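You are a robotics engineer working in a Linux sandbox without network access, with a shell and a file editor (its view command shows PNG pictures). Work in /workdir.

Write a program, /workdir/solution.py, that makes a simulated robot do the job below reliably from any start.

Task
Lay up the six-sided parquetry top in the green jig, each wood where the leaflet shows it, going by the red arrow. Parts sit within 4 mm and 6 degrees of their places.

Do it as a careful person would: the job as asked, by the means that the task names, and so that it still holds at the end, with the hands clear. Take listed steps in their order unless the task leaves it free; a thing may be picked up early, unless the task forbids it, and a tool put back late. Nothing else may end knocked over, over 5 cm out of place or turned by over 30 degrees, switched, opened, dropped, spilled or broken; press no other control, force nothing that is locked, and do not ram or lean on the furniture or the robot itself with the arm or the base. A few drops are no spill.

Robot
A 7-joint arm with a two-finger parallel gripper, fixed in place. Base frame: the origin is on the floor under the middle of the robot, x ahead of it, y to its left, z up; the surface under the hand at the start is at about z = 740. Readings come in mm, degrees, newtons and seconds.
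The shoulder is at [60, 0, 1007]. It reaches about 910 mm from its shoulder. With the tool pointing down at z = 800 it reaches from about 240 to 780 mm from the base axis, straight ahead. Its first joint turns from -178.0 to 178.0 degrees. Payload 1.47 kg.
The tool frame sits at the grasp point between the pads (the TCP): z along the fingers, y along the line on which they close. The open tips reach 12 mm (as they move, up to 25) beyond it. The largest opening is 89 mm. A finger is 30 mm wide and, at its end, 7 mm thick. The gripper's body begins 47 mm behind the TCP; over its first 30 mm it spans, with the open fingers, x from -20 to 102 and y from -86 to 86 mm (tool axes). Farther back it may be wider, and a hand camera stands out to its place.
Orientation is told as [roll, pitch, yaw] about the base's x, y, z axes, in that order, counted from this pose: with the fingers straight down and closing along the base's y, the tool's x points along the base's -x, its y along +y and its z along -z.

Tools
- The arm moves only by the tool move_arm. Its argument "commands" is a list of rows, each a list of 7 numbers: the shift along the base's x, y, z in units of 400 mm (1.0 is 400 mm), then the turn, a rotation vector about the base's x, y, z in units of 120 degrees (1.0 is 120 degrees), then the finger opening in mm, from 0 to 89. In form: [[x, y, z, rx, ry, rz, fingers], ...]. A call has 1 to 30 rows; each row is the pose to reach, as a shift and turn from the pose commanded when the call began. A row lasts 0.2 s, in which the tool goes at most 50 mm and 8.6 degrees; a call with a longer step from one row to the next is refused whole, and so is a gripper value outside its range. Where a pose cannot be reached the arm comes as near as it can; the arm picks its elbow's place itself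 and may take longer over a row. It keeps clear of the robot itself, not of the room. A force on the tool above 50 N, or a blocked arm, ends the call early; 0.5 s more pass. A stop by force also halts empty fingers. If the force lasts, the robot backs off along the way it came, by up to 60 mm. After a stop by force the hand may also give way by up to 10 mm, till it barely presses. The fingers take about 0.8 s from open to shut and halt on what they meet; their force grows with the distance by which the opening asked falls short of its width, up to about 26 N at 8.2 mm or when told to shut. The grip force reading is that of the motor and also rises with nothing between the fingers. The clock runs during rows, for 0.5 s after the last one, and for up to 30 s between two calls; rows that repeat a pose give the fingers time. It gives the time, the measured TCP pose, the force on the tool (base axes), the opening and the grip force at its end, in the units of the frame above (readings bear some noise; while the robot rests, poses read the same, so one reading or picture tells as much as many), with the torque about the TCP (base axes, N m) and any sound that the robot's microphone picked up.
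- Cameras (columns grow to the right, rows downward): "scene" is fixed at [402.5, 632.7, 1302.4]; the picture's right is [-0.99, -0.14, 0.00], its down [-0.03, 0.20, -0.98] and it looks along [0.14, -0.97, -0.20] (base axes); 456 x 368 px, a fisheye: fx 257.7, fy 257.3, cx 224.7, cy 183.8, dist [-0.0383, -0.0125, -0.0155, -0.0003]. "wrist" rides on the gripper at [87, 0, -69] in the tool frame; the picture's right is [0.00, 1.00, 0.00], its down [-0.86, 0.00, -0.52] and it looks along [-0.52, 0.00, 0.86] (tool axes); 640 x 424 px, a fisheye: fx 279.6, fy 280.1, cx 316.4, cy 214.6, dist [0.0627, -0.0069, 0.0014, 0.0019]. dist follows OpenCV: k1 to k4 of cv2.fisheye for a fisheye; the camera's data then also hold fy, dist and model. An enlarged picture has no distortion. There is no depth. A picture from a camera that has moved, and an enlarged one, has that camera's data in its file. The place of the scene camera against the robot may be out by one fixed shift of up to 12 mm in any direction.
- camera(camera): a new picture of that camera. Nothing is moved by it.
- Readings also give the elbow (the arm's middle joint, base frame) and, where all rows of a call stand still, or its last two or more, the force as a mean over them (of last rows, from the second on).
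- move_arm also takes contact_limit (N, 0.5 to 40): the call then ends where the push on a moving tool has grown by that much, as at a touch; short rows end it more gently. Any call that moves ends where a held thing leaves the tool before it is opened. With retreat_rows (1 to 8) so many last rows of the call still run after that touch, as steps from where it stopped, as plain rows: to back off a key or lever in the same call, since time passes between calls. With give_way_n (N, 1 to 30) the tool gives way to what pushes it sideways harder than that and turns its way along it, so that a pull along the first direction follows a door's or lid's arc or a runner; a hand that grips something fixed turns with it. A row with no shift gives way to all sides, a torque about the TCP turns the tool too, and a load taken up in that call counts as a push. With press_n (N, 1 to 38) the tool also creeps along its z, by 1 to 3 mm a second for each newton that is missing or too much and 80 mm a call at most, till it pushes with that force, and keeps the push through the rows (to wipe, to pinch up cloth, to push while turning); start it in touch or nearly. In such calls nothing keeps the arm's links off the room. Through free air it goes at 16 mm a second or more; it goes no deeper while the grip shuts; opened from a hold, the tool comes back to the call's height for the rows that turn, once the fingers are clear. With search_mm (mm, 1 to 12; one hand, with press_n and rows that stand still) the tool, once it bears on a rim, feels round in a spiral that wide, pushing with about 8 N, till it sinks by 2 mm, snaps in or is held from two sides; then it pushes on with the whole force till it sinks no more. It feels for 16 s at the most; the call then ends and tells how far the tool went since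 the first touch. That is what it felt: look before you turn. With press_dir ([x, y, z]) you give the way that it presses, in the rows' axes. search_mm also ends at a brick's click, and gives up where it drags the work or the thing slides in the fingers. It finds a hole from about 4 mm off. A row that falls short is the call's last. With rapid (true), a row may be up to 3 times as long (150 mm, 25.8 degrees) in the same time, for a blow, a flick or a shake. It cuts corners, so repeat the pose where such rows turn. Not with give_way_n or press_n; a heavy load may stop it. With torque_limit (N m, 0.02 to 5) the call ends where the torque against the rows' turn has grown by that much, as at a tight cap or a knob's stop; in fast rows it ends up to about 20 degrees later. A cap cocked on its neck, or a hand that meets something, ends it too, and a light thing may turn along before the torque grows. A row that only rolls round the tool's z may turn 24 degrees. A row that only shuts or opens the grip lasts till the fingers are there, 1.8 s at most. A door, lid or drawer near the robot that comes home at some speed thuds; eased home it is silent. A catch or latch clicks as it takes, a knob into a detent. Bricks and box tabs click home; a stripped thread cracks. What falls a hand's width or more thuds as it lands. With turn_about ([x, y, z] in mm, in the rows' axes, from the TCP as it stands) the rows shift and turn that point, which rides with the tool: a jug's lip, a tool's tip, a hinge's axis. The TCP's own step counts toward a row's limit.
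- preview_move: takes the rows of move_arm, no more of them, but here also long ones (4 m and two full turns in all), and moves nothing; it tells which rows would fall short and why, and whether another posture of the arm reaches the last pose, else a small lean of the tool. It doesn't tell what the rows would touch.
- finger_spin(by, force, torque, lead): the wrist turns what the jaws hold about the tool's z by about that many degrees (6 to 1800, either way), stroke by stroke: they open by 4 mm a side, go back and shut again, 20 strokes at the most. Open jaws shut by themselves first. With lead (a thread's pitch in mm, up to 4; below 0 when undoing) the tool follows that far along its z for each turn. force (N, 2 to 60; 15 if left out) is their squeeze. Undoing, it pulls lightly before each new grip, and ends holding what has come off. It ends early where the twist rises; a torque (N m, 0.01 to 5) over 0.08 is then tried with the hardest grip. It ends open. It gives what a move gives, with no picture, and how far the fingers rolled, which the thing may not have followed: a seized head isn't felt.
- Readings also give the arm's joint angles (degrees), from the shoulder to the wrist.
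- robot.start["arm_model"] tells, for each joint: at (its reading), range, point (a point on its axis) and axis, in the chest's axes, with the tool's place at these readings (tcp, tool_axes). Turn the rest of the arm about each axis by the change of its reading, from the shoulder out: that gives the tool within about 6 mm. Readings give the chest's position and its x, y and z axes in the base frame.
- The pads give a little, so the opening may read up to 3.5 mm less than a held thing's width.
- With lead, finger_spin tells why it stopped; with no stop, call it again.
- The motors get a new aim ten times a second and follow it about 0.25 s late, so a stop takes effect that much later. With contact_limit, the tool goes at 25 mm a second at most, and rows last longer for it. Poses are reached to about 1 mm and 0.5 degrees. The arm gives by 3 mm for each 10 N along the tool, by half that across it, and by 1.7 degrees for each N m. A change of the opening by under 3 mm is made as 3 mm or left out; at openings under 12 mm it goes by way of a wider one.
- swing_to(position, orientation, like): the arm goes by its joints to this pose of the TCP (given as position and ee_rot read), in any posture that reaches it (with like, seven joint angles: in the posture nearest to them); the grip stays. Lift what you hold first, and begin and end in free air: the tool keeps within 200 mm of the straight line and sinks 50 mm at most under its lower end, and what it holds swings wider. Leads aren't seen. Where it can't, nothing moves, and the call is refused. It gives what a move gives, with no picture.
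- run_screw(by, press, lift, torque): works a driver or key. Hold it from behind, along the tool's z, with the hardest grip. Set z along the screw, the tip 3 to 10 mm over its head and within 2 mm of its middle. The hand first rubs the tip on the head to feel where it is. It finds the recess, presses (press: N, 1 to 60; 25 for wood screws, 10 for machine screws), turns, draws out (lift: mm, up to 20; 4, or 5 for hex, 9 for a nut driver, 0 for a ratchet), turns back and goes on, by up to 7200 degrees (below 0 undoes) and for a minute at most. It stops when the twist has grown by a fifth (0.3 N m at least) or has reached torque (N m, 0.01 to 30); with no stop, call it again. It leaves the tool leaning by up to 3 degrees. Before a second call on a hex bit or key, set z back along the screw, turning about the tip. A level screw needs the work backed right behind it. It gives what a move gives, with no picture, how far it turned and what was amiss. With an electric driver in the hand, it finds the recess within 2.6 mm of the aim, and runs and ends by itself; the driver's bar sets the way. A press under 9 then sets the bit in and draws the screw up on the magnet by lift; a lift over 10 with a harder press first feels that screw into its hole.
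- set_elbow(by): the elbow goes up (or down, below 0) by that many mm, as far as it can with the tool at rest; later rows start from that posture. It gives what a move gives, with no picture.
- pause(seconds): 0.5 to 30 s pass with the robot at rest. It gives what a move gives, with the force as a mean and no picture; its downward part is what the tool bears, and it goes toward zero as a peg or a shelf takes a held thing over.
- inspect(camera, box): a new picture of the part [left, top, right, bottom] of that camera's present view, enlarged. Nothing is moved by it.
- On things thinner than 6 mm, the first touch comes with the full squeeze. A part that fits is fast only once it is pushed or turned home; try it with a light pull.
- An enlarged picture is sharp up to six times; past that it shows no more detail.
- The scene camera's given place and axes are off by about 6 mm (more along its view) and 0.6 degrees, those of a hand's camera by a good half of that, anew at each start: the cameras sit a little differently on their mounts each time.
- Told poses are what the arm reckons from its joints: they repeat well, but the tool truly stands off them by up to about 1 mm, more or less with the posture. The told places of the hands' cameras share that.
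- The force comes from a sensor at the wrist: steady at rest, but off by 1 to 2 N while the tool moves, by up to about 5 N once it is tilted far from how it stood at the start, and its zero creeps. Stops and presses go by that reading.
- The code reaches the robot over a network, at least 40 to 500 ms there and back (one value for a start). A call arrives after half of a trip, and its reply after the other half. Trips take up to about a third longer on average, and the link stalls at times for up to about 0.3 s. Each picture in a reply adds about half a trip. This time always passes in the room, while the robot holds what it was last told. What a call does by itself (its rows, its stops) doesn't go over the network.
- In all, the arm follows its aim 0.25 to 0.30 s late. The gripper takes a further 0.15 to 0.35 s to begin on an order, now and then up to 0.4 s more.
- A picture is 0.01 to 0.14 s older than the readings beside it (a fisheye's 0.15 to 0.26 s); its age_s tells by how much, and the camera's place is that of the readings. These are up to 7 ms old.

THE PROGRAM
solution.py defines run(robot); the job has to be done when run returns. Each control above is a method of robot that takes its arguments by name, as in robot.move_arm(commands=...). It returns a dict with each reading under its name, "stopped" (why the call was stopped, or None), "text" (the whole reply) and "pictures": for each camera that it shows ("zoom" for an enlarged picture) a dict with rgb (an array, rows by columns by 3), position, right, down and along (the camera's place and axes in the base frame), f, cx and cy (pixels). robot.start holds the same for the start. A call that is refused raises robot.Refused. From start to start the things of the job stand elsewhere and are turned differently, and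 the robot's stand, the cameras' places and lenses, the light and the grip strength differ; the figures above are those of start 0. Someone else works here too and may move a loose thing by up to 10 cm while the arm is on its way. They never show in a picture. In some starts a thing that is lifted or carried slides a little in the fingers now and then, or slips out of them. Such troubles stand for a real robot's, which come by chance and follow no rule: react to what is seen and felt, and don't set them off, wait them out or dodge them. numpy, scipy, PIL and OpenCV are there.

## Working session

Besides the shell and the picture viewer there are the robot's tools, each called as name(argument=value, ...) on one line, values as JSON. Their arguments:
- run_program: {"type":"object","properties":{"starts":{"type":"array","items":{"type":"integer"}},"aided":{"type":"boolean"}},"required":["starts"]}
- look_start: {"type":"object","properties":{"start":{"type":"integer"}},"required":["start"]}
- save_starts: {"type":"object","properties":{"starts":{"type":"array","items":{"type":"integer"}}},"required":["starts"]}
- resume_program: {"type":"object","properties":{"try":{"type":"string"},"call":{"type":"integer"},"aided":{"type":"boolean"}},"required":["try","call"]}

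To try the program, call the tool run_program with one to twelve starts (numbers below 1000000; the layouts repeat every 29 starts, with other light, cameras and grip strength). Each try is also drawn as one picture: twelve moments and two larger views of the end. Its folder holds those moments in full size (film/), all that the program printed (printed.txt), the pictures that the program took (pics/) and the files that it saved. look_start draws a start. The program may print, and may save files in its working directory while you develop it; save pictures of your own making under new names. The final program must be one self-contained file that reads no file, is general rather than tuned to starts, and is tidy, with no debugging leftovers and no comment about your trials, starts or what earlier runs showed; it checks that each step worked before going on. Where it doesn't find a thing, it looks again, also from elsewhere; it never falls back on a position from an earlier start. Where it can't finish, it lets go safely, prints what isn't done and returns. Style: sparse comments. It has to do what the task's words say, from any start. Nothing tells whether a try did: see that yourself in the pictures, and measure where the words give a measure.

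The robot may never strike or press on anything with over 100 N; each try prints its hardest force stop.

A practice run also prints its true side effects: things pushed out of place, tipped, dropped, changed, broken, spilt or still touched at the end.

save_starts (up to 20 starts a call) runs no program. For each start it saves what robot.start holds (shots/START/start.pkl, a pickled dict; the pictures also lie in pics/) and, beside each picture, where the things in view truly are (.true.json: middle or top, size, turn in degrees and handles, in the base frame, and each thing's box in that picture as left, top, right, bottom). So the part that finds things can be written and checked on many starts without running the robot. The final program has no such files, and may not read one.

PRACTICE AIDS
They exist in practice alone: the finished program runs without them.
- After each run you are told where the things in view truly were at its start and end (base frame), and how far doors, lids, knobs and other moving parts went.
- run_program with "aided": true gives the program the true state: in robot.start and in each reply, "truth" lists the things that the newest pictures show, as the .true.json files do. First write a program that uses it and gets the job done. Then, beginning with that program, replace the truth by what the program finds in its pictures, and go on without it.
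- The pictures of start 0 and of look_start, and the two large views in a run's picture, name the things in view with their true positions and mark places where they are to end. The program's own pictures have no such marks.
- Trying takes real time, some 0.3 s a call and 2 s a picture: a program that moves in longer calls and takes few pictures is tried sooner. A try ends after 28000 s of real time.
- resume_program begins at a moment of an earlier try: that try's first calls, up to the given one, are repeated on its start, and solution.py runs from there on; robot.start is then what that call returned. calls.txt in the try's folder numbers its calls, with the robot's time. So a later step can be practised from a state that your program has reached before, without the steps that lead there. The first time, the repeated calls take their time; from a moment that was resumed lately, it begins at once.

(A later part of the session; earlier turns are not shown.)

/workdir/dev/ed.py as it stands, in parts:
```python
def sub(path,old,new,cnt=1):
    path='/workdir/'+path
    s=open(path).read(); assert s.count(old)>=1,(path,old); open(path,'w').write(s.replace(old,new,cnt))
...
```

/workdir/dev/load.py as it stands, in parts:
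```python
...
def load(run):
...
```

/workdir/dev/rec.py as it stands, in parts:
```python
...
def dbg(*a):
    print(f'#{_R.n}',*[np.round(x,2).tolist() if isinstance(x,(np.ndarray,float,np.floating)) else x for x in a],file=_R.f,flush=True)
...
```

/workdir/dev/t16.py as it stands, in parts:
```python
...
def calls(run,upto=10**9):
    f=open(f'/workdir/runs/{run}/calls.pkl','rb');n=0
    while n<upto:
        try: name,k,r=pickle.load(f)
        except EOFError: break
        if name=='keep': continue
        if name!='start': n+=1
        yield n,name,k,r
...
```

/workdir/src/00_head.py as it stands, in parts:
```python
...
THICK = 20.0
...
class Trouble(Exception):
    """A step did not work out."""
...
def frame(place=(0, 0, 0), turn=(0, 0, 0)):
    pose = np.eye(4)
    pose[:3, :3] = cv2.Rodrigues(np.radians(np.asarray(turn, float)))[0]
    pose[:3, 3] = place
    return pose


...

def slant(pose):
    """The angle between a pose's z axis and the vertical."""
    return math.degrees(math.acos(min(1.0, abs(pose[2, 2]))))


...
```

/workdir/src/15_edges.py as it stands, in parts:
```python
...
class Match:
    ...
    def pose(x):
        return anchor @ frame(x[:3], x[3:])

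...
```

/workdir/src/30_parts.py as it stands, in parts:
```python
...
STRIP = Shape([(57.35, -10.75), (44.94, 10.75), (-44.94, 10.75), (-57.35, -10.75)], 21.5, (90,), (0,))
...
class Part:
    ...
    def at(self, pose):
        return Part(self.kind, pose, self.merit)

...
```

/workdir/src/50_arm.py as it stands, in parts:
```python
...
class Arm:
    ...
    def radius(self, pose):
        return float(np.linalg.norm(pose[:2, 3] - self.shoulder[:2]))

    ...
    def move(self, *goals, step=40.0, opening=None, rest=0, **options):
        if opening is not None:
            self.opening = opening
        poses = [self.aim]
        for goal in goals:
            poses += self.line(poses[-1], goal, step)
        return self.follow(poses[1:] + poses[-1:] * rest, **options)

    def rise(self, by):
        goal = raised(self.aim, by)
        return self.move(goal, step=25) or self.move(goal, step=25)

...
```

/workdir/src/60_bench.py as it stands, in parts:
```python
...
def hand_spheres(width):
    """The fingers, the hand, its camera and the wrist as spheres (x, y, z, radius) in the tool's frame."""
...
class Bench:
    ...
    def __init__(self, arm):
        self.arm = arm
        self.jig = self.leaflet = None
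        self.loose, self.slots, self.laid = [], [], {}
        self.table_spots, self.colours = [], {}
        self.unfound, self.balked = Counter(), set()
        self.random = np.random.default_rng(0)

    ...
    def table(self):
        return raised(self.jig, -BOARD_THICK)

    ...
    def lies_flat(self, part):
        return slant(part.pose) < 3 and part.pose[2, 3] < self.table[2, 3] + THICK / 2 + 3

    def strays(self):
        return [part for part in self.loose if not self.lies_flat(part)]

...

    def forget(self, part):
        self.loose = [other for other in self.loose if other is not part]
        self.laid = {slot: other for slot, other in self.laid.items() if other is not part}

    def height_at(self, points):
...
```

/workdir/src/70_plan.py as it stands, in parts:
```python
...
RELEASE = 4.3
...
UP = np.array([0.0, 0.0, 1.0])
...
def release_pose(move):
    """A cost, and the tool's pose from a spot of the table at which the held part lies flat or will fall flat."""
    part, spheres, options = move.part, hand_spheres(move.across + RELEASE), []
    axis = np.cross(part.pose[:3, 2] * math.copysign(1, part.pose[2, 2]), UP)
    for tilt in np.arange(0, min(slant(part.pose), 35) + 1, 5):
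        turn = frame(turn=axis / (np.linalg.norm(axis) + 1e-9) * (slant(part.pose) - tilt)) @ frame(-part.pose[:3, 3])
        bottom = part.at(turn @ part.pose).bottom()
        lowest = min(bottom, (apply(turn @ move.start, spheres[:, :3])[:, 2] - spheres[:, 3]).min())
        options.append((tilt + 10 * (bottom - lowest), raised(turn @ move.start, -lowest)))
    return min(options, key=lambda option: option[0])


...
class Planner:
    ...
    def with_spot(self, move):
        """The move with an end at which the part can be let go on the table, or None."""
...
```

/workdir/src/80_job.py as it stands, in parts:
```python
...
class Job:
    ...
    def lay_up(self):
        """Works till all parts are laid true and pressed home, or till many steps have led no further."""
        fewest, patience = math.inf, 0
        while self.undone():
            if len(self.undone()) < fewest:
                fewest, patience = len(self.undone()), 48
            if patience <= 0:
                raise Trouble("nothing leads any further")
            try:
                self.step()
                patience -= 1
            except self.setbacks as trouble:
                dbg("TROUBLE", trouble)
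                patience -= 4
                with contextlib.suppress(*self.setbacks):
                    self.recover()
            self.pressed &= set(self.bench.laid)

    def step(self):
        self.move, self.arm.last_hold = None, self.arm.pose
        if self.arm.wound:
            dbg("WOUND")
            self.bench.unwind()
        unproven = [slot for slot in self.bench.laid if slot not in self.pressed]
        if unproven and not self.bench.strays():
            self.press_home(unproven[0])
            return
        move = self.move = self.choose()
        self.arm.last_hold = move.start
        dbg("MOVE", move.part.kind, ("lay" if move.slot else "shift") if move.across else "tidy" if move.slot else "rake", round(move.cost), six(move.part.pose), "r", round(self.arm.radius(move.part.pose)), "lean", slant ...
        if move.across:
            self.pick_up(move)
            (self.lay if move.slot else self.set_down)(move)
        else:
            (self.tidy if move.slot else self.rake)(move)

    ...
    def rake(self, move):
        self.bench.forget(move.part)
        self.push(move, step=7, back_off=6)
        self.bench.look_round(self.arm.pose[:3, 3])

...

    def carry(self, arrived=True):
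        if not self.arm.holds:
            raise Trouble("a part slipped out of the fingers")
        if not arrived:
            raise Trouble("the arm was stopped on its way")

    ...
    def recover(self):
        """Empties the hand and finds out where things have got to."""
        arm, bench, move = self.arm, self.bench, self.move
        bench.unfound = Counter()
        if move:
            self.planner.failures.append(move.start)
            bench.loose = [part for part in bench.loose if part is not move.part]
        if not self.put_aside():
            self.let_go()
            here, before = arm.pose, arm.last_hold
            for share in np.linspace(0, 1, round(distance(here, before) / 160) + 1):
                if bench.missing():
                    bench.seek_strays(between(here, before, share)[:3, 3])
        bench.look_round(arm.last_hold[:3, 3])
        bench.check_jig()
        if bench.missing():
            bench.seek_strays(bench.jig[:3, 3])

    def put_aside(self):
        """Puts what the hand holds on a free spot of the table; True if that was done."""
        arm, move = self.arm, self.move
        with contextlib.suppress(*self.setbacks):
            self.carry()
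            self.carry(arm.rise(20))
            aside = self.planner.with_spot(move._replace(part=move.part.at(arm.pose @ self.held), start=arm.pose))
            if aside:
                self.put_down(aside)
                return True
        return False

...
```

View /tmp/a.png

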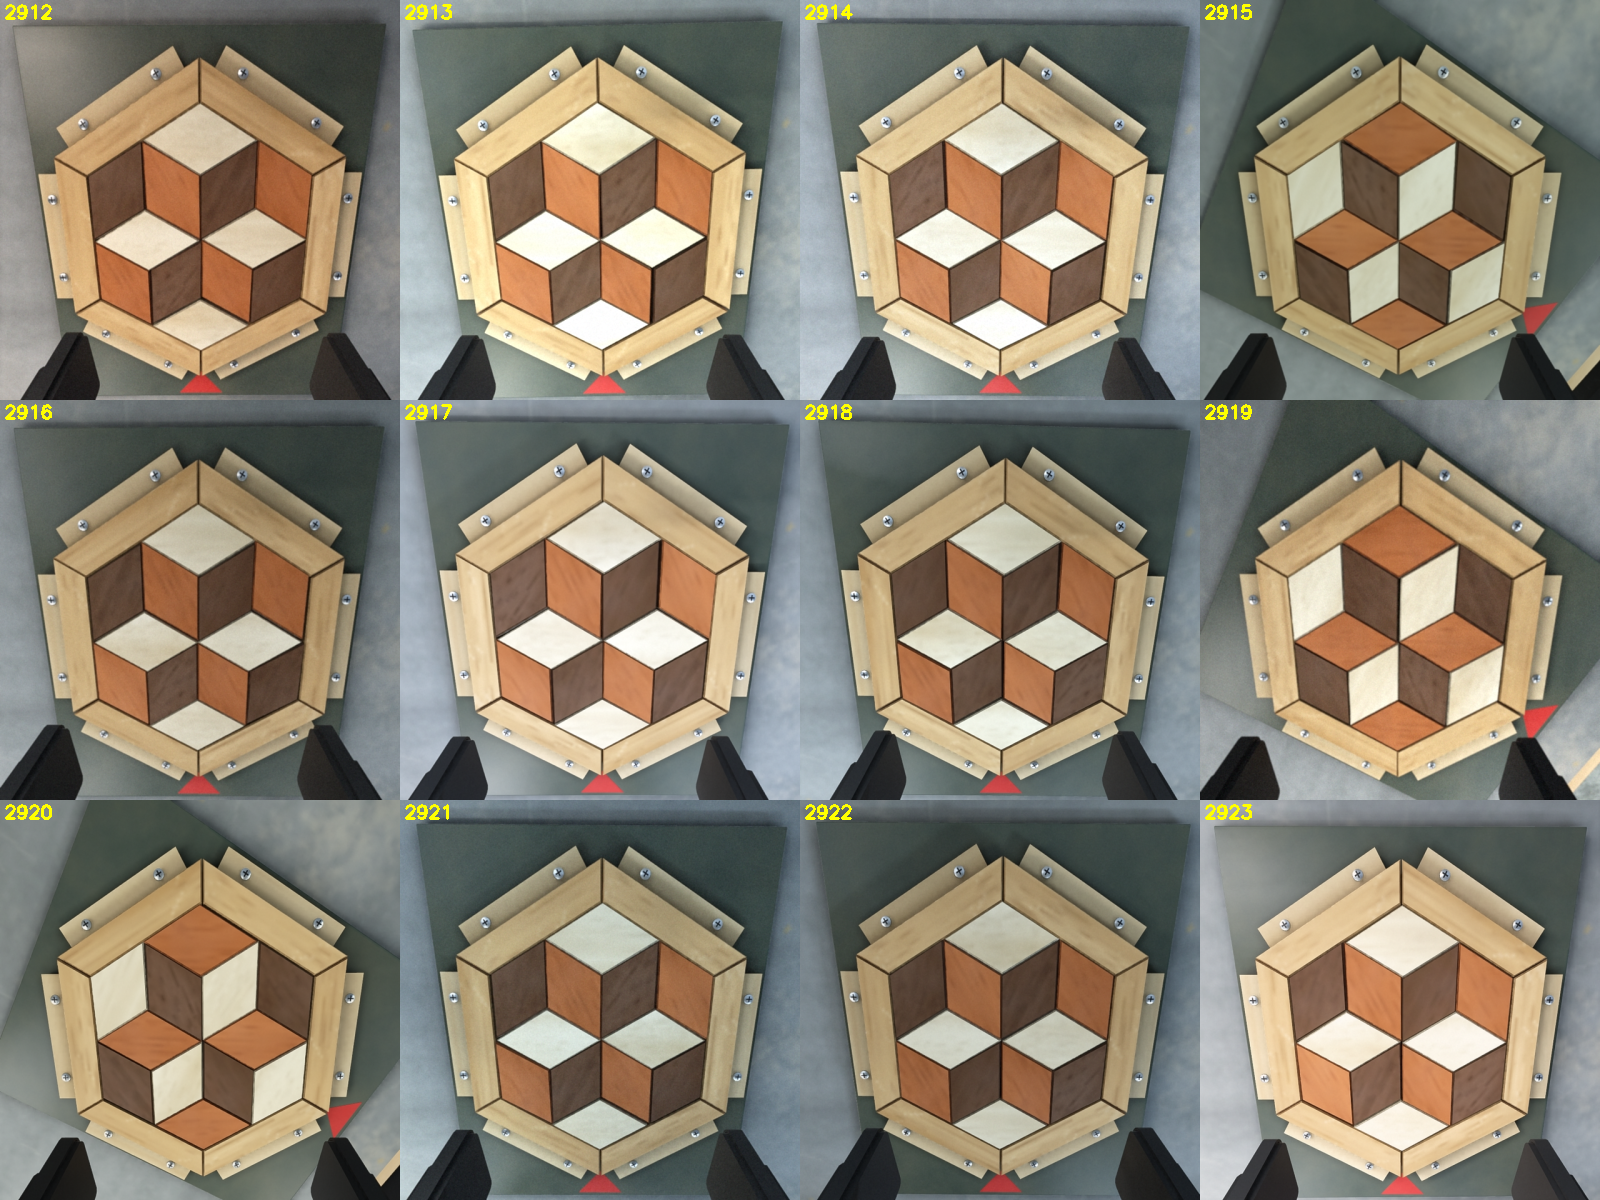

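```bash
cd /workdir && python3 - <<'EOF'
import cv2,numpy as np
d='runs/019_start2913/pics/'
ims=[]
for n in ['098_wrist','107_zoom','109_zoom','112_zoom','132_wrist','135_wrist']:
    im=cv2.imread(d+n+'.png'); s=520/max(im.shape[:2]); im=cv2.resize(im,None,fx=s,fy=s,interpolation=cv2.INTER_AREA)
    c=np.zeros((480,520,3),np.uint8); im=im[:480]; c[:im.shape[0],:im.shape[1]]=im
    cv2.putText(c,n,(4,18),0,0.6,(0,255,255),2); ims.append(c)
cv2.imwrite('/tmp/a.png',np.vstack([np.hstack(ims[i:i+3]) for i in (0,3)]))
EOF
python3 - <<'EOF'
import glob,pickle
for d in sorted(glob.glob('/workdir/runs/01[1-7]*')):
    f=open(d+'/calls.pkl','rb'); T=None; drops=0; seen=set()
    try:
        while True:
            n,k,r=pickle.load(f)
            if isinstance(r,dict):
                if r.get('truth'):
                    T=r['truth']; T=T['things'] if isinstance(T,dict) else T
                    for t in T:
                        if t.get('tilt',0)>50: seen.add((t['name'][:6],int(round(t['tilt']/90)*90)))
                if 'left' in (r.get('stopped') or ''): drops+=1
    except EOFError: pass
    if T: print(d[14:],drops,[(t['name'][:6],t['tilt']) for t in T if t.get('tilt',0)>5],seen or '')
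EOF
```

```text
011_start10 1 [] 
011_start11 0 [] 
011_start19 0 [] 
011_start21 0 [] 
011_start4 0 [] 
011_start9 0 [] 
012_start0 2 [('mitred', 90), ('mitred', 180)] {('mitred', 180), ('mitred', 90)}
012_start1 0 [] 
012_start2 2 [('mitred', 180), ('mitred', 30), ('maple ', 180)] {('mitred', 180), ('mitred', 90), ('maple ', 180)}
012_start3 0 [] 
012_start5 1 [('mitred', 90)] {('mitred', 90)}
012_start6 0 [] 
012_start7 0 [] 
012_start8 0 [('mitred', 90)] {('mitred', 90), ('mitred', 180)}
013_start58 1 [('mitred', 180)] {('mitred', 90), ('mitred', 180)}
013_start59 1 [('mitred', 180)] {('mitred', 90), ('mitred', 180)}
013_start60 1 [] {('mitred', 90)}
013_start61 1 [] {('mitred', 90)}
013_start63 2 [] {('mitred', 90)}
013_start64 2 [('mitred', 180)] {('mitred', 90), ('mitred', 180)}
013_start65 0 [] {('mitred', 90)}
013_start66 0 [('mitred', 180)] {('mitred', 90), ('mitred', 180)}
013_start70 1 [] {('mitred', 90)}
013_start71 0 [] {('mitred', 90), ('mitred', 180)}
013_start72 1 [] {('mitred', 90)}
013_start73 2 [('mitred', 180), ('mitred', 180)] {('mitred', 90), ('mitred', 180)}
014_start74 1 [] 
014_start75 1 [('mitred', 180)] {('mitred', 90), ('mitred', 180)}
014_start76 0 [('mitred', 180)] {('mitred', 90), ('mitred', 180)}
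014_start79 0 [('mitred', 180)] {('mitred', 90), ('mitred', 180)}
014_start80 0 [] {('mitred', 90)}
014_start81 0 [('mitred', 180)] {('mitred', 90), ('mitred', 180)}
014_start82 0 [('mitred', 180)] {('mitred', 90), ('mitred', 180)}
014_start83 0 [('mitred', 180)] {('mitred', 90), ('mitred', 180)}
014_start84 0 [] {('mitred', 90)}
014_start85 0 [] 
014_start86 0 [] {('mitred', 90)}
015_start75 1 [] 
015_start81 0 [] 
016_start100 0 [('mitred', 180)] {('mitred', 90), ('mitred', 180)}
016_start103 0 [('mitred', 180), ('mitred', 180), ('cherry', 180)] {('mitred', 90), ('cherry', 180), ('mitred', 180)}
016_start104 2 [] {('mitred', 90)}
016_start108 0 [('mitred', 180)] {('mitred', 90), ('mitred', 180)}
016_start110 1 [('mitred', 180)] {('mitred', 90), ('mitred', 180)}
016_start114 0 [('mitred', 180)] {('mitred', 90), ('mitred', 180)}
016_start87 0 [('mitred', 180), ('maple ', 180)] {('mitred', 90), ('maple ', 180), ('mitred', 180)}
016_start88 1 [] {('mitred', 90)}
016_start90 0 [] {('mitred', 90)}
016_start92 0 [] {('mitred', 90)}
016_start95 0 [('mitred', 180)] {('mitred', 90), ('maple ', 90), ('cherry', 90), ('mitred', 180)}
016_start97 2 [('mitred', 180)] {('mitred', 90), ('cherry', 90), ('mitred', 180)}
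017_start100 0 [] 
017_start89 2 [] {('mitred', 90)}
```

View /tmp/a.png

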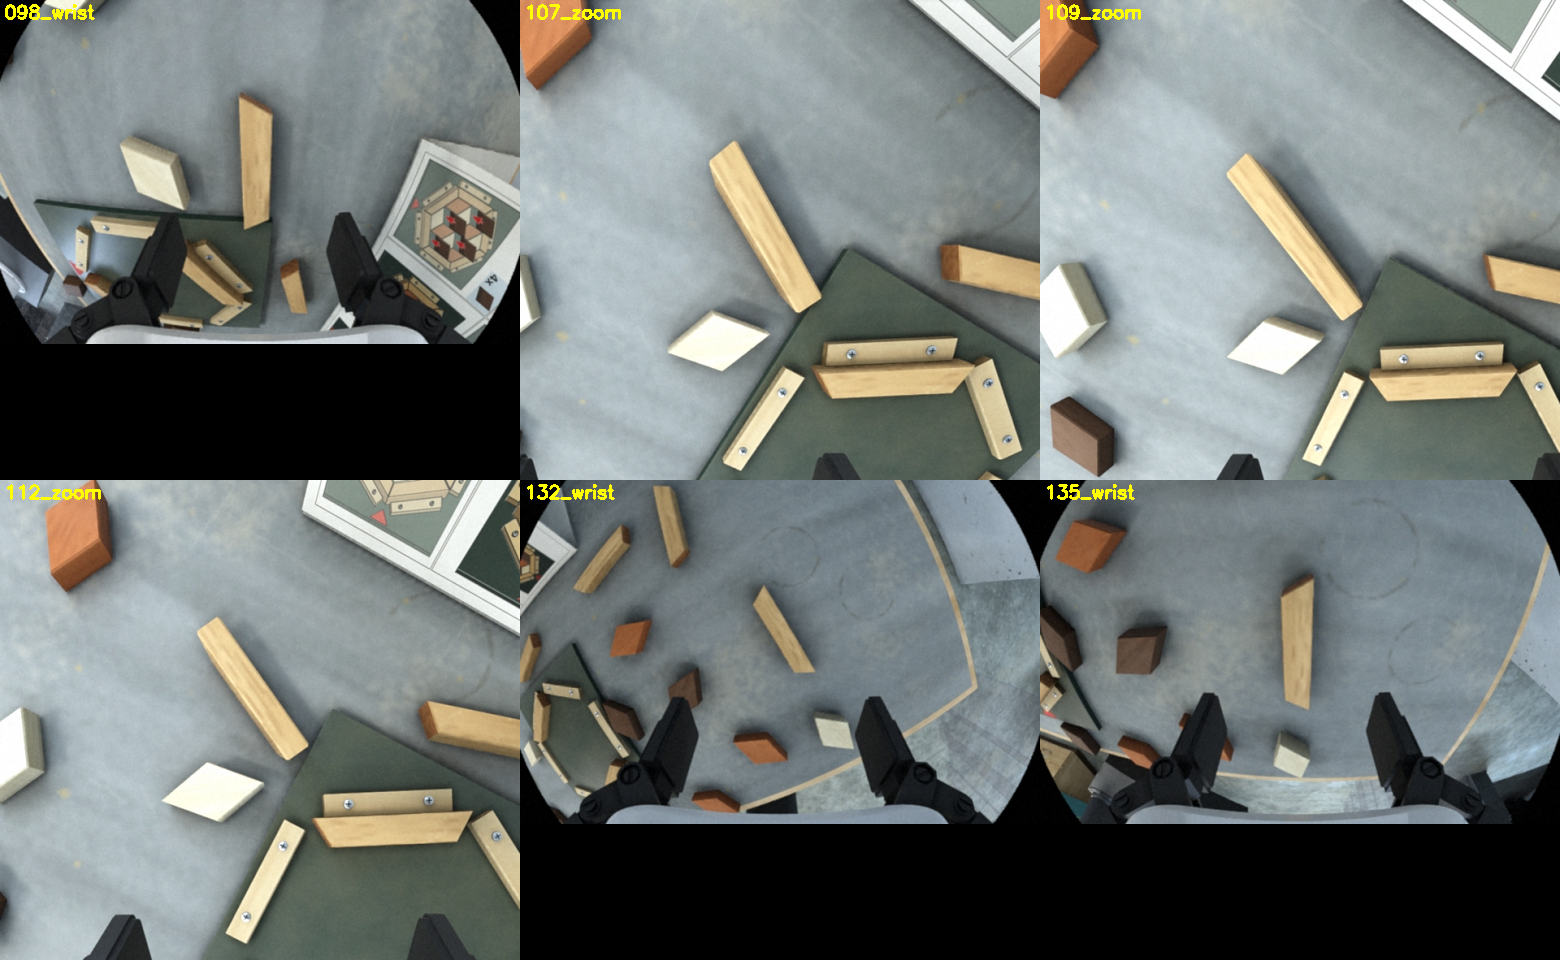

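```bash
cd /workdir && cat dev/x3.py dev/x4.py dev/chaos.py | head -70; python3 - <<'EOF'
import glob,pickle,numpy as np
def wrap(a): return (a+180)%360-180
for d in sorted(glob.glob('/workdir/runs/01[0-7]*')):
    f=open(d+'/calls.pkl','rb'); R=[]
    try:
        while True:
            n,k,r=pickle.load(f)
            if isinstance(r,dict):
                r.pop('pictures',None); R.append(r)
    except EOFError: pass
    def things(r):
        T=r.get('truth'); return (T['things'] if isinstance(T,dict) else T) or []
    for i,r in enumerate(R):
        if 'left' in (r.get('stopped') or ''):
            j=i-1
            while j>0 and not ('position' in R[j] and things(R[j])): j-=1
            A=things(R[j]); p=np.array(R[j]['position'])
            a=min(A,key=lambda t:np.linalg.norm(np.array(t['centre'][:2])-p[:2]))
            k=i+3
            while k<len(R)-1 and not things(R[k]): k+=1
            if k>=len(R): continue
            B=[t for t in things(R[k]) if t['name']==a['name'] and not any(np.linalg.norm(np.subtract(t['centre'],u['centre']))<3 for u in A if u is not a)]
            turn=wrap(r['ee_rot'][2]-R[j]['ee_rot'][2])
            print(d[14:],i,a['name'][:6],'d%.0f'%np.linalg.norm(np.array(a['centre'][:2])-p[:2]),'tilt0',a['tilt'],'z',r['position'][2],[(t['tilt'],round(wrap(t['yaw']-a['yaw']-turn))) for t in B])
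EOF
```

```text
_prep=Job.prepare
def _prepare(self):
    _prep(self)
    b=self.bench
    for i in range(3):
        p=sorted([p for p in b.loose if p.kind=='strip' and b.lies_flat(p)],key=lambda p:self.arm.radius(p.pose))[0]
        q=p.at(p.pose@frame(turn=(90,0,0)));b.loose[b.loose.index(p)]=q
        try: self.step();break
        except Trouble as e: dbg('TROUBLE x3',e);self.recover()
Job.prepare=_prepare

def _lay_up(self):
    for i in range(3): self.step()
Job.lay_up=_lay_up
CHAOS=0.006Traceback (most recent call last):
  File "<stdin>", line 4, in <module>
FileNotFoundError: [Errno 2] No such file or directory: '/workdir/runs/010_start19/calls.pkl'
```

```bash
cd /workdir && cat > dev/falls.py <<'EOF'
import glob,pickle,sys,numpy as np
def wrap(a): return (a+180)%360-180
for d in sorted(glob.glob('/workdir/runs/'+sys.argv[1]+'*/calls.pkl')):
    f=open(d,'rb'); R=[]
    try:
        while True:
            n,k,r=pickle.load(f)
            if isinstance(r,dict):
                r.pop('pictures',None); R.append(r)
    except EOFError: pass
    def things(r):
        T=r.get('truth'); return (T['things'] if isinstance(T,dict) else T) or []
    for i,r in enumerate(R):
        if 'left' in (r.get('stopped') or ''):
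            j=i-1
            while j>0 and not ('position' in R[j] and things(R[j])): j-=1
            A=things(R[j]); p=np.array(R[j]['position'])
            a=min(A,key=lambda t:np.linalg.norm(np.array(t['centre'][:2])-p[:2]))
            k=i+3
            while k<len(R)-1 and not things(R[k]): k+=1
            if k>=len(R): continue
            B=[t for t in things(R[k]) if t['name']==a['name'] and not any(np.linalg.norm(np.subtract(t['centre'],u['centre']))<3 for u in A if u is not a)]
            turn=wrap(r['ee_rot'][2]-R[j]['ee_rot'][2])
            print(d[14:-10],i,a['name'][:6],'d%.0f'%np.linalg.norm(np.array(a['centre'][:2])-p[:2]),'tilt0',a['tilt'],'z',r['position'][2],[(t['tilt'],round(wrap(t['yaw']-a['yaw']-turn))) for t in B])
EOF
python3 dev/falls.py 01
```

```text
011_start10 85 mitred d0 tilt0 0 z 829.1 [(0, -7)]
012_start0 130 mitred d1 tilt0 0 z 822.2 [(0, 1)]
012_start0 287 mitred d4 tilt0 0 z 822.2 [(0, -1)]
012_start2 651 mitred d25 tilt0 177 z 823.5 [(180, 1)]
012_start2 744 mitred d15 tilt0 6 z 819.9 [(180, -120), (30, 0)]
012_start5 218 mitred d13 tilt0 0 z 819.4 [(90, -5)]
013_start58 60 mitred d27 tilt0 32 z 799.5 [(90, 19)]
013_start59 653 mitred d122 tilt0 0 z 822.9 [(0, 47)]
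013_start60 461 walnut d0 tilt0 0 z 821.6 [(0, -3)]
013_start61 341 cherry d0 tilt0 0 z 823.7 [(0, -11)]
013_start63 376 cherry d1 tilt0 0 z 824.9 [(0, 3)]
013_start63 393 cherry d2 tilt0 0 z 821.5 [(0, 5)]
013_start64 60 mitred d15 tilt0 75 z 822.7 [(180, -3)]
013_start64 385 cherry d0 tilt0 0 z 821.8 [(0, 0)]
013_start70 480 mitred d309 tilt0 0 z 823.9 [(0, 70)]
013_start72 140 mitred d1 tilt0 0 z 823.2 [(0, -14)]
013_start73 328 mitred d0 tilt0 91 z 821.7 [(90, 18)]
013_start73 508 mitred d1 tilt0 0 z 822.9 [(180, -8)]
014_start74 405 walnut d2 tilt0 0 z 823.9 [(0, 62)]
014_start75 158 mitred d1 tilt0 180 z 822.0 [(180, 13)]
015_start75 40 mitred d1 tilt0 3 z 831.3 [(0, -3)]
016_start104 61 mitred d0 tilt0 90 z 827.1 [(90, 6)]
016_start104 348 maple  d1 tilt0 0 z 826.8 [(20, 37)]
016_start110 131 mitred d1 tilt0 0 z 822.6 [(0, -11)]
016_start88 373 cherry d0 tilt0 0 z 822.0 [(0, -14)]
016_start97 233 maple  d0 tilt0 0 z 822.5 [(0, 2)]
016_start97 513 mitred d132 tilt0 0 z 822.4 [(0, 26)]
017_start89 45 mitred d1 tilt0 5 z 828.5 [(90, 19)]
017_start89 679 walnut d1 tilt0 0 z 823.1 [(0, 15)]
```

```bash
cd /workdir && cp -r src src_bak_final1 && python3 - <<'EOF'
exec(open('/workdir/dev/ed.py').read())
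sub('src/60_bench.py','''        self.jig = self.leaflet = None
        self.loose, self.slots, self.laid = [], [], {}
''','''        self.jig = self.leaflet = self.handled = None
        self.loose, self.untouched, self.slots, self.laid = [], [], [], {}
''')
sub('src/60_bench.py','''        return slant(part.pose) < 3 and part.pose[2, 3] < self.table[2, 3] + THICK / 2 + 3
''','''        return part.pose[2, 2] > 0 and slant(part.pose) < 3 and part.pose[2, 3] < self.table[2, 3] + THICK / 2 + 3
''')
sub('src/60_bench.py','''    def forget(self, part):
        self.loose = [other for other in self.loose if other is not part]
        self.laid = {slot: other for slot, other in self.laid.items() if other is not part}
''','''    def take(self, part):
        self.loose = [other for other in self.loose if other is not part]
        self.laid = {slot: other for slot, other in self.laid.items() if other is not part}
        self.handled, self.untouched = part, list(self.loose)

    def recall_face(self):
        """A strip rolls about its length, so the way it pointed in the hand tells which face is its top."""
        for part in self.loose:
            if (self.handled and part.shape is self.handled.shape is STRIP
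                    and part.pose[:3, 0] @ self.handled.pose[:3, 0] < -0.7
                    and not any(map(part.overlaps, self.untouched))):
                part.pose = part.pose @ frame(turn=(0, 180, 0))
''')
sub('src/70_plan.py','''    """A cost, and the tool's pose from a spot of the table at which the held part lies flat or will fall flat."""
    part, spheres, options = move.part, hand_spheres(move.across + RELEASE), []
    axis = np.cross(part.pose[:3, 2] * math.copysign(1, part.pose[2, 2]), UP)
    for tilt in np.arange(0, min(slant(part.pose), 35) + 1, 5):
        turn = frame(turn=axis / (np.linalg.norm(axis) + 1e-9) * (slant(part.pose) - tilt)) @ frame(-part.pose[:3, 3])
''','''    """A cost, and the tool's pose from a spot of the table at which the held part lies flat or will fall flat.

    A strip that lies face down is first rolled onto its side.
    """
    part, spheres, options = move.part, hand_spheres(move.across + RELEASE), []
    top = part.pose[:3, 2 if part.pose[2, 2] > -0.7 else 1]
    axis, lean = np.cross(top, UP), math.degrees(math.acos(min(top[2], 1.0)))
    for tilt in np.arange(0, min(lean, 35) + 1, 5):
        turn = frame(turn=axis / (np.linalg.norm(axis) + 1e-9) * (lean - tilt)) @ frame(-part.pose[:3, 3])
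''')
sub('src/80_job.py','self.bench.forget(','self.bench.take(',9)
sub('src/80_job.py','''                raise Trouble("nothing leads any further")
''','''                raise Trouble("nothing leads any further")
            if patience > 32:
                self.bench.recall_face()
''')
sub('src/80_job.py','''        self.move, self.arm.last_hold = None, self.arm.pose
''','''        self.move, self.bench.handled, self.arm.last_hold = None, None, self.arm.pose
''')
sub('src/80_job.py','''    def carry(self, arrived=True):
''','''    def carry(self, arrived=True):
        self.bench.handled = self.move.part.at(self.arm.pose @ self.held)
''')
sub('src/80_job.py','''        if not self.put_aside():
''','''        if not (arm.holds and bench.handled and self.put_aside()):
''')
sub('src/80_job.py','''        arm, move = self.arm, self.move
        with contextlib.suppress(*self.setbacks):
            self.carry()
            self.carry(arm.rise(20))
            aside = self.planner.with_spot(move._replace(part=move.part.at(arm.pose @ self.held), start=arm.pose))
''','''        with contextlib.suppress(*self.setbacks):
            self.carry(self.arm.rise(20))
            aside = self.planner.with_spot(self.move._replace(part=self.bench.handled, start=self.arm.pose))
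''')
EOF
grep -n "forget\|slant(part.pose)" src/*.py; cat dev/x5.py
```

```text
src/60_bench.py:42:        return part.pose[2, 2] > 0 and slant(part.pose) < 3 and part.pose[2, 3] < self.table[2, 3] + THICK / 2 + 3
src/60_bench.py:279:            dbg("STRAY", kind, part.merit, part.pose[:3, 3], "yaw", yaw_of(part.pose), "tilt", slant(part.pose), "true", near_truth(part))
src/70_plan.py:159:            grasps = itertools.islice(filter(None, map(self.with_opening, ways)), 6 + round(slant(part.pose)))

_prep5=Job.prepare
def _prepare5(self):
    _prep5(self)
    b=self.bench
    for s in b.slots[:6]: s.pose=s.pose@frame((4.2,0,0))
    while len(self.pressed)<6:
        try: self.step()
        except Trouble as e: dbg('TROUBLE x5',e);self.recover()
    for s in b.slots[:6]: s.pose=s.pose@frame((-4.2,0,0))
    b.check_jig()
Job.prepare=_prepare5
```

```bash
cd /workdir && python3 - <<'EOF'
exec(open('/workdir/dev/ed.py').read())
sub('src/00_head.py','''def slant(pose):
    """The angle between a pose's z axis and the vertical."""
    return math.degrees(math.acos(min(1.0, abs(pose[2, 2]))))
''','''def from_upright(vector):
    return math.degrees(math.acos(max(-1.0, min(1.0, vector[2]))))


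def slant(pose):
    """The angle between a pose's z axis and the vertical, up or down."""
    return abs(wrap(from_upright(pose[:, 2]), 180))
''')
sub('src/60_bench.py','part.pose[2, 2] > 0 and slant(part.pose) < 3 and','from_upright(part.pose[:, 2]) < 3 and')
sub('src/70_plan.py','math.degrees(math.acos(min(top[2], 1.0)))','from_upright(top)')
sub('src/70_plan.py','''            grasps = itertools.islice(filter(None, map(self.with_opening, ways)), 6 + round(slant(part.pose)))
''','''            count = 6 + round(from_upright(part.pose[:, 2]))
            grasps = itertools.islice(filter(None, map(self.with_opening, ways)), count)
''')
EOF
cat > dev/x6.py <<'EOF'

def _settle(self,tag):
    b=self.bench
    for i in range(6):
        b.recall_face()
        if not b.strays(): break
        try: self.step()
        except Trouble as e: dbg('TROUBLE x6',e);self.recover()
    T=_R.truth; T=T['things'] if isinstance(T,dict) else T
    dbg('RESULT',tag,'steps',i,[t['tilt'] for t in T if 'strip' in t['name']])
def _lay_up(self):
    b=self.bench
    pick=lambda L:sorted([p for p in L if p.kind=='strip' and b.lies_flat(p)],key=lambda p:self.arm.radius(p.pose))
    new=lambda:pick([p for p in b.loose if not any(map(p.overlaps,b.untouched))])[0]
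    p=pick(b.loose)[1]; p.pose=p.pose@frame(turn=(0,180,0)); _settle(self,'want180')
    p=new(); b.handled=None; p.pose=p.pose@frame(turn=(0,180,0)); _settle(self,'want0')
    for s in (90,-90):
        p=new(); b.handled=None; keep_x=p.pose.copy(); p.pose=p.pose@frame(turn=(s,0,0))
        try: self.step()
        except Trouble as e: dbg('TROUBLE x6',e);self.recover()
        _settle(self,'want0')
Job.lay_up=_lay_up
EOF
./build.sh dev/x6.py
```

```text
(no output)
```

run_program(starts=[58,63,64,71,77,89], aided=true)

```text
start 58: the program ran to its end; ended at 331 s after 164 calls; force stops 0; side effects: none; picture: runs/020_start58/film.png
truly, at the start (base frame, mm): mitred border strip middle [666.0, 170.0, 750.0], turned 107.0 degrees; mitred border strip middle [736.0, 392.0, 750.0], turned 46.0 degrees; mitred border strip middle [573.0, 515.0, 750.0], turned 43.0 degrees; mitred border strip middle [562.0, -135.0, 750.0], turned 13.0 degrees; mitred border strip middle [674.0, -24.0, 750.0], turned 89.0 degrees; mitred border strip middle [616.0, -368.0, 750.0], turned -149.0 degrees; maple lozenge middle [403.0, 273.0, 750.0], turned 171.0 degrees; maple lozenge middle [301.0, 215.0, 750.0], turned -45.0 degrees; maple lozenge middle [481.0, -402.0, 750.0], turned 13.0 degrees; maple lozenge middle [579.0, 240.0, 750.0], turned -169.0 degrees; cherry lozenge middle [458.0, -282.0, 750.0], turned 26.0 degrees; cherry lozenge middle [321.0, -376.0, 750.0], turned -18.0 degrees; cherry lozenge middle [333.0, -236.0, 750.0], turned 89.0 degrees; cherry lozenge middle [468.0, 198.0, 750.0], turned -3.0 degrees; walnut lozenge middle [531.0, 384.0, 750.0], turned 99.0 degrees; walnut lozenge middle [644.0, -208.0, 750.0], turned -179.0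 degrees
truly, at the end (base frame, mm): mitred border strip middle [666.0, 170.0, 750.0], turned 107.0 degrees; mitred border strip middle [736.0, 392.0, 750.0], turned 46.0 degrees; mitred border strip middle [573.0, 515.0, 750.0], turned 43.0 degrees; mitred border strip middle [562.0, -135.0, 750.0], turned 13.0 degrees; mitred border strip middle [419.0, -367.0, 750.0], turned 170.0 degrees; mitred border strip middle [616.0, -368.0, 750.0], turned -149.0 degrees; maple lozenge middle [403.0, 273.0, 750.0], turned 171.0 degrees; maple lozenge middle [301.0, 215.0, 750.0], turned -45.0 degrees; maple lozenge middle [481.0, -402.0, 750.0], turned 13.0 degrees; maple lozenge middle [579.0, 240.0, 750.0], turned -169.0 degrees; cherry lozenge middle [458.0, -282.0, 750.0], turned 26.0 degrees; cherry lozenge middle [321.0, -376.0, 750.0], turned -18.0 degrees; cherry lozenge middle [333.0, -236.0, 750.0], turned 89.0 degrees; cherry lozenge middle [468.0, 198.0, 750.0], turned -3.0 degrees; walnut lozenge middle [531.0, 384.0, 750.0], turned 99.0 degrees; walnut lozenge middle [644.0, -208.0, 750.0], turned -179.0 degrees

start 63: the program ran to its end; ended at 452 s after 217 calls; force stops 0; side effects: none; picture: runs/020_start63/film.png
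truly, at the start (base frame, mm): mitred border strip middle [344.0, 502.0, 750.0], turned 120.0 degrees; mitred border strip middle [471.0, 589.0, 750.0], turned 145.0 degrees; mitred border strip middle [222.0, 616.0, 750.0], turned 117.0 degrees; mitred border strip middle [732.0, 315.0, 750.0], turned 133.0 degrees; mitred border strip middle [647.0, 327.0, 750.0], turned -45.0 degrees; mitred border strip middle [737.0, 101.0, 750.0], turned 143.0 degrees; maple lozenge middle [153.0, 467.0, 750.0], turned 88.0 degrees; maple lozenge middle [388.0, 722.0, 750.0], turned -55.0 degrees; maple lozenge middle [555.0, -32.0, 750.0], turned -68.0 degrees; maple lozenge middle [99.0, 585.0, 750.0], turned 94.0 degrees; cherry lozenge middle [707.0, 27.0, 750.0], turned 123.0 degrees; cherry lozenge middle [524.0, 161.0, 750.0], turned -149.0 degrees; cherry lozenge middle [649.0, -90.0, 750.0], turned 156.0 degrees; cherry lozenge middle [301.0, 182.0, 750.0], turned 171.0 degrees; walnut lozenge middle [218.0, 371.0, 750.0], turned 139.0 degrees; walnut lozenge middle [609.0, 101.0, 750.0], turned 87.0 degrees
truly, at the end (base frame, mm): mitred border strip middle [344.0, 502.0, 750.0], turned 120.0 degrees; mitred border strip middle [471.0, 589.0, 750.0], turned 145.0 degrees; mitred border strip middle [75.0, 394.0, 751.0], turned 127.0 degrees; mitred border strip middle [732.0, 315.0, 750.0], turned 133.0 degrees; mitred border strip middle [647.0, 327.0, 750.0], turned -45.0 degrees; mitred border strip middle [737.0, 101.0, 750.0], turned 143.0 degrees; maple lozenge middle [153.0, 467.0, 750.0], turned 88.0 degrees; maple lozenge middle [388.0, 722.0, 750.0], turned -55.0 degrees; maple lozenge middle [555.0, -32.0, 750.0], turned -68.0 degrees; maple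 lozenge middle [99.0, 585.0, 750.0], turned 94.0 degrees; cherry lozenge middle [707.0, 27.0, 750.0], turned 123.0 degrees; cherry lozenge middle [524.0, 161.0, 750.0], turned -149.0 degrees; cherry lozenge middle [649.0, -90.0, 750.0], turned 156.0 degrees; cherry lozenge middle [301.0, 182.0, 750.0], turned 171.0 degrees; walnut lozenge middle [218.0, 371.0, 750.0], turned 139.0 degrees; walnut lozenge middle [609.0, 101.0, 750.0], turned 87.0 degrees
Stopped because list index out of range. Not laid: 6 strip, 4 maple, 4 cherry, 4 walnut.

start 64: the program ran to its end; ended at 323 s after 186 calls; force stops 0; side effects: none; picture: runs/020_start64/film.png
truly, at the start (base frame, mm): mitred border strip middle [154.0, 698.0, 750.0], turned -74.0 degrees; mitred border strip middle [379.0, 499.0, 750.0], turned 7.0 degrees; mitred border strip middle [343.0, 628.0, 750.0], turned -61.0 degrees; mitred border strip middle [698.0, 195.0, 750.0], turned 153.0 degrees; mitred border strip middle [555.0, 465.0, 750.0], turned -59.0 degrees; mitred border strip middle [843.0, 211.0, 750.0], turned -124.0 degrees; maple lozenge middle [272.0, 426.0, 750.0], turned -98.0 degrees; maple lozenge middle [326.0, 175.0, 750.0], turned -19.0 degrees; maple lozenge middle [467.0, 32.0, 750.0], turned 156.0 degrees; maple lozenge middle [108.0, 427.0, 750.0], turned -37.0 degrees; cherry lozenge middle [723.0, 67.0, 750.0], turned -39.0 degrees; cherry lozenge middle [585.0, -53.0, 750.0], turned 179.0 degrees; cherry lozenge middle [699.0, 299.0, 750.0], turned -41.0 degrees; cherry lozenge middle [178.0, 526.0, 750.0], turned -48.0 degrees; walnut lozenge middle [207.0, 313.0, 750.0], turned -91.0 degrees; walnut lozenge middle [631.0, 156.0, 750.0], turned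 -52.0 degrees
truly, at the end (base frame, mm): mitred border strip middle [154.0, 698.0, 750.0], turned -74.0 degrees; mitred border strip middle [379.0, 499.0, 750.0], turned 7.0 degrees; mitred border strip middle [343.0, 628.0, 750.0], turned -61.0 degrees; mitred border strip middle [106.0, 553.0, 750.0], turned -69.0 degrees; mitred border strip middle [555.0, 465.0, 750.0], turned -59.0 degrees; mitred border strip middle [843.0, 211.0, 750.0], turned -124.0 degrees; maple lozenge middle [273.0, 426.0, 750.0], turned -98.0 degrees; maple lozenge middle [326.0, 175.0, 750.0], turned -19.0 degrees; maple lozenge middle [467.0, 32.0, 750.0], turned 156.0 degrees; maple lozenge middle [107.0, 427.0, 750.0], turned -38.0 degrees; cherry lozenge middle [723.0, 67.0, 750.0], turned -39.0 degrees; cherry lozenge middle [585.0, -53.0, 750.0], turned 179.0 degrees; cherry lozenge middle [699.0, 299.0, 750.0], turned -41.0 degrees; cherry lozenge middle [178.0, 526.0, 750.0], turned -46.0 degrees; walnut lozenge middle [207.0, 313.0, 750.0], turned -91.0 degrees; walnut lozenge middle [631.0, 156.0, 750.0], turned -52.0 degrees

start 71: the program ran to its end; ended at 296 s after 159 calls; force stops 0; side effects: none; picture: runs/020_start71/film.png
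truly, at the start (base frame, mm): mitred border strip middle [80.0, 458.0, 750.0], turned 38.0 degrees; mitred border strip middle [424.0, 574.0, 750.0], turned 151.0 degrees; mitred border strip middle [259.0, 659.0, 750.0], turned -43.0 degrees; mitred border strip middle [613.0, 414.0, 750.0], turned 147.0 degrees; mitred border strip middle [572.0, 111.0, 750.0], turned 105.0 degrees; mitred border strip middle [681.0, 324.0, 750.0], turned -147.0 degrees; maple lozenge middle [-116.0, 674.0, 750.0], turned -104.0 degrees; maple lozenge middle [66.0, 669.0, 750.0], turned -132.0 degrees; maple lozenge middle [486.0, 54.0, 750.0], turned 65.0 degrees; maple lozenge middle [206.0, 595.0, 750.0], turned 172.0 degrees; cherry lozenge middle [527.0, 342.0, 750.0], turned -38.0 degrees; cherry lozenge middle [308.0, 177.0, 750.0], turned -87.0 degrees; cherry lozenge middle [435.0, 138.0, 750.0], turned 85.0 degrees; cherry lozenge middle [168.0, 810.0, 750.0], turned 47.0 degrees; walnut lozenge middle [216.0, 272.0, 750.0], turned -96.0 degrees; walnut lozenge middle [405.0, 340.0, 750.0], turned 61.0 degrees
truly, at the end (base frame, mm): mitred border strip middle [43.0, 471.0, 750.0], turned 18.0 degrees; mitred border strip middle [424.0, 574.0, 750.0], turned 151.0 degrees; mitred border strip middle [259.0, 659.0, 750.0], turned -43.0 degrees; mitred border strip middle [613.0, 414.0, 750.0], turned 147.0 degrees; mitred border strip middle [531.0, 147.0, 750.0], turned 109.0 degrees; mitred border strip middle [681.0, 324.0, 750.0], turned -147.0 degrees; maple lozenge middle [-116.0, 674.0, 750.0], turned -104.0 degrees; maple lozenge middle [66.0, 669.0, 750.0], turned -132.0 degrees; maple lozenge middle [486.0, 54.0, 750.0], turned 65.0 degrees; maple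 lozenge middle [206.0, 595.0, 750.0], turned 172.0 degrees; cherry lozenge middle [527.0, 342.0, 750.0], turned -38.0 degrees; cherry lozenge middle [308.0, 177.0, 750.0], turned -87.0 degrees; cherry lozenge middle [435.0, 138.0, 750.0], turned 85.0 degrees; cherry lozenge middle [168.0, 810.0, 750.0], turned 47.0 degrees; walnut lozenge middle [216.0, 272.0, 750.0], turned -96.0 degrees; walnut lozenge middle [405.0, 340.0, 750.0], turned 61.0 degrees

start 77: the program ran to its end; ended at 296 s after 144 calls; force stops 0; side effects: none; picture: runs/020_start77/film.png
truly, at the start (base frame, mm): mitred border strip middle [674.0, 303.0, 750.0], turned -93.0 degrees; mitred border strip middle [767.0, 348.0, 750.0], turned 63.0 degrees; mitred border strip middle [732.0, 525.0, 750.0], turned -29.0 degrees; mitred border strip middle [503.0, -130.0, 750.0], turned 101.0 degrees; mitred border strip middle [731.0, -158.0, 750.0], turned 158.0 degrees; mitred border strip middle [811.0, -285.0, 750.0], turned -65.0 degrees; maple lozenge middle [505.0, 446.0, 750.0], turned 34.0 degrees; maple lozenge middle [784.0, 91.0, 750.0], turned -63.0 degrees; maple lozenge middle [420.0, -164.0, 750.0], turned 74.0 degrees; maple lozenge middle [530.0, 307.0, 750.0], turned -43.0 degrees; cherry lozenge middle [602.0, -231.0, 750.0], turned -111.0 degrees; cherry lozenge middle [609.0, -70.0, 750.0], turned 112.0 degrees; cherry lozenge middle [413.0, -58.0, 750.0], turned 17.0 degrees; cherry lozenge middle [403.0, 319.0, 750.0], turned 72.0 degrees; walnut lozenge middle [619.0, 430.0, 750.0], turned -16.0 degrees; walnut lozenge middle [746.0, -14.0, 750.0], turned 121.0 degrees
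truly, at the end (base frame, mm): mitred border strip middle [419.0, 259.0, 754.0], turned -103.0 degrees; mitred border strip middle [767.0, 348.0, 750.0], turned 63.0 degrees; mitred border strip middle [732.0, 525.0, 750.0], turned -29.0 degrees; mitred border strip middle [503.0, -130.0, 750.0], turned 101.0 degrees; mitred border strip middle [731.0, -158.0, 750.0], turned 158.0 degrees; mitred border strip middle [811.0, -285.0, 750.0], turned -65.0 degrees; maple lozenge middle [508.0, 447.0, 750.0], turned 36.0 degrees; maple lozenge middle [784.0, 91.0, 750.0], turned -63.0 degrees; maple lozenge middle [420.0, -164.0, 750.0], turned 74.0 degrees; maple lozenge middle [530.0, 307.0, 750.0], turned -43.0 degrees; cherry lozenge middle [602.0, -231.0, 750.0], turned -111.0 degrees; cherry lozenge middle [609.0, -70.0, 750.0], turned 112.0 degrees; cherry lozenge middle [413.0, -58.0, 750.0], turned 17.0 degrees; cherry lozenge middle [399.0, 322.0, 750.0], turned 72.0 degrees; walnut lozenge middle [619.0, 430.0, 750.0], turned -16.0 degrees; walnut lozenge middle [746.0, -14.0, 750.0], turned 121.0 degrees
Stopped because list index out of range. Not laid: 6 strip, 4 maple, 4 cherry, 4 walnut.

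start 89: the program ran to its end; ended at 316 s after 169 calls; force stops 0; side effects: none; picture: runs/020_start89/film.png
truly, at the start (base frame, mm): mitred border strip middle [657.0, 294.0, 750.0], turned -137.0 degrees; mitred border strip middle [514.0, 184.0, 750.0], turned -6.0 degrees; mitred border strip middle [424.0, 417.0, 750.0], turned 91.0 degrees; mitred border strip middle [510.0, -255.0, 750.0], turned -102.0 degrees; mitred border strip middle [590.0, -498.0, 750.0], turned -7.0 degrees; mitred border strip middle [675.0, -393.0, 750.0], turned -177.0 degrees; maple lozenge middle [553.0, 116.0, 750.0], turned -178.0 degrees; maple lozenge middle [305.0, 140.0, 750.0], turned 114.0 degrees; maple lozenge middle [392.0, -248.0, 750.0], turned -179.0 degrees; maple lozenge middle [399.0, 162.0, 750.0], turned -119.0 degrees; cherry lozenge middle [603.0, -141.0, 750.0], turned 58.0 degrees; cherry lozenge middle [255.0, -98.0, 750.0], turned -120.0 degrees; cherry lozenge middle [286.0, -247.0, 750.0], turned -58.0 degrees; cherry lozenge middle [523.0, 398.0, 750.0], turned -141.0 degrees; walnut lozenge middle [212.0, 303.0, 750.0], turned -102.0 degrees; walnut lozenge middle [473.0, -371.0, 750.0], turned 179.0 degrees
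truly, at the end (base frame, mm): mitred border strip middle [657.0, 294.0, 750.0], turned -137.0 degrees; mitred border strip middle [514.0, 184.0, 750.0], turned -6.0 degrees; mitred border strip middle [424.0, 417.0, 750.0], turned 91.0 degrees; mitred border strip middle [372.0, 259.0, 750.0], turned 95.0 degrees; mitred border strip middle [590.0, -498.0, 750.0], turned -7.0 degrees; mitred border strip middle [675.0, -393.0, 750.0], turned -177.0 degrees; maple lozenge middle [553.0, 116.0, 750.0], turned -178.0 degrees; maple lozenge middle [305.0, 140.0, 750.0], turned 114.0 degrees; maple lozenge middle [392.0, -248.0, 750.0], turned -179.0 degrees; maple lozenge middle [399.0, 162.0, 750.0], turned -119.0 degrees; cherry lozenge middle [603.0, -141.0, 750.0], turned 58.0 degrees; cherry lozenge middle [255.0, -98.0, 750.0], turned -120.0 degrees; cherry lozenge middle [286.0, -247.0, 750.0], turned -58.0 degrees; cherry lozenge middle [523.0, 398.0, 750.0], turned -141.0 degrees; walnut lozenge middle [212.0, 303.0, 750.0], turned -102.0 degrees; walnut lozenge middle [473.0, -371.0, 750.0], turned 179.0 degrees
```

```bash
cd /workdir; for d in runs/020_*; do echo $d; grep -E "RESULT|TROUBLE|REFUSED|WIND|WOUND" $d/log.txt | cut -c1-150; cat $d/printed.txt | tail -3; done
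```

```text
runs/020_start58
#68 RESULT want180 steps 2 [0, 0, 0, 0, 180, 0]
#100 RESULT want0 steps 2 [0, 0, 0, 0, 0, 0]
#132 RESULT want0 steps 1 [0, 0, 0, 0, 0, 0]
#164 RESULT want0 steps 1 [0, 0, 0, 0, 0, 0]
runs/020_start63
#61 TROUBLE x6 a part slipped out of the fingers
#114 RESULT want180 steps 4 [0, 0, 180, 0, 0, 0]
#125 TROUBLE x6 a part slipped out of the fingers
#149 RESULT want0 steps 2 [0, 0, 0, 0, 0, 0]
#149 WOUND
#216 RESULT want0 steps 0 [0, 0, 90, 0, 0, 0]
Stopped because list index out of range. Not laid: 6 strip, 4 maple, 4 cherry, 4 walnut.
runs/020_start64
#67 RESULT want180 steps 2 [0, 0, 0, 180, 0, 0]
#133 RESULT want0 steps 4 [0, 0, 0, 0, 0, 0]
#166 RESULT want0 steps 1 [0, 0, 0, 0, 0, 0]
#166 WOUND
#174 TROUBLE x6 a part slipped out of the fingers
#186 RESULT want0 steps 0 [0, 0, 0, 0, 0, 0]
runs/020_start71
#25 UNWIND
#41 TROUBLE x6 the fingers met something on the way down
#52 RESULT want180 steps 1 [0, 0, 0, 0, 0, 0]
#85 RESULT want0 steps 2 [180, 0, 0, 0, 0, 0]
#85 WOUND
#108 UNWIND
#127 RESULT want0 steps 1 [180, 0, 0, 0, 0, 0]
#159 RESULT want0 steps 1 [180, 0, 0, 0, 0, 0]
runs/020_start77
#70 WOUND
#79 TROUBLE x6 a part slipped out of the fingers
#143 RESULT want180 steps 5 [118, 0, 0, 0, 0, 0]
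Stopped because list index out of range. Not laid: 6 strip, 4 maple, 4 cherry, 4 walnut.
runs/020_start89
#25 UNWIND
#72 RESULT want180 steps 2 [0, 0, 0, 180, 0, 0]
#104 RESULT want0 steps 2 [0, 0, 0, 0, 0, 0]
#137 RESULT want0 steps 1 [0, 0, 0, 0, 0, 0]
#169 RESULT want0 steps 1 [0, 0, 0, 0, 0, 0]
```

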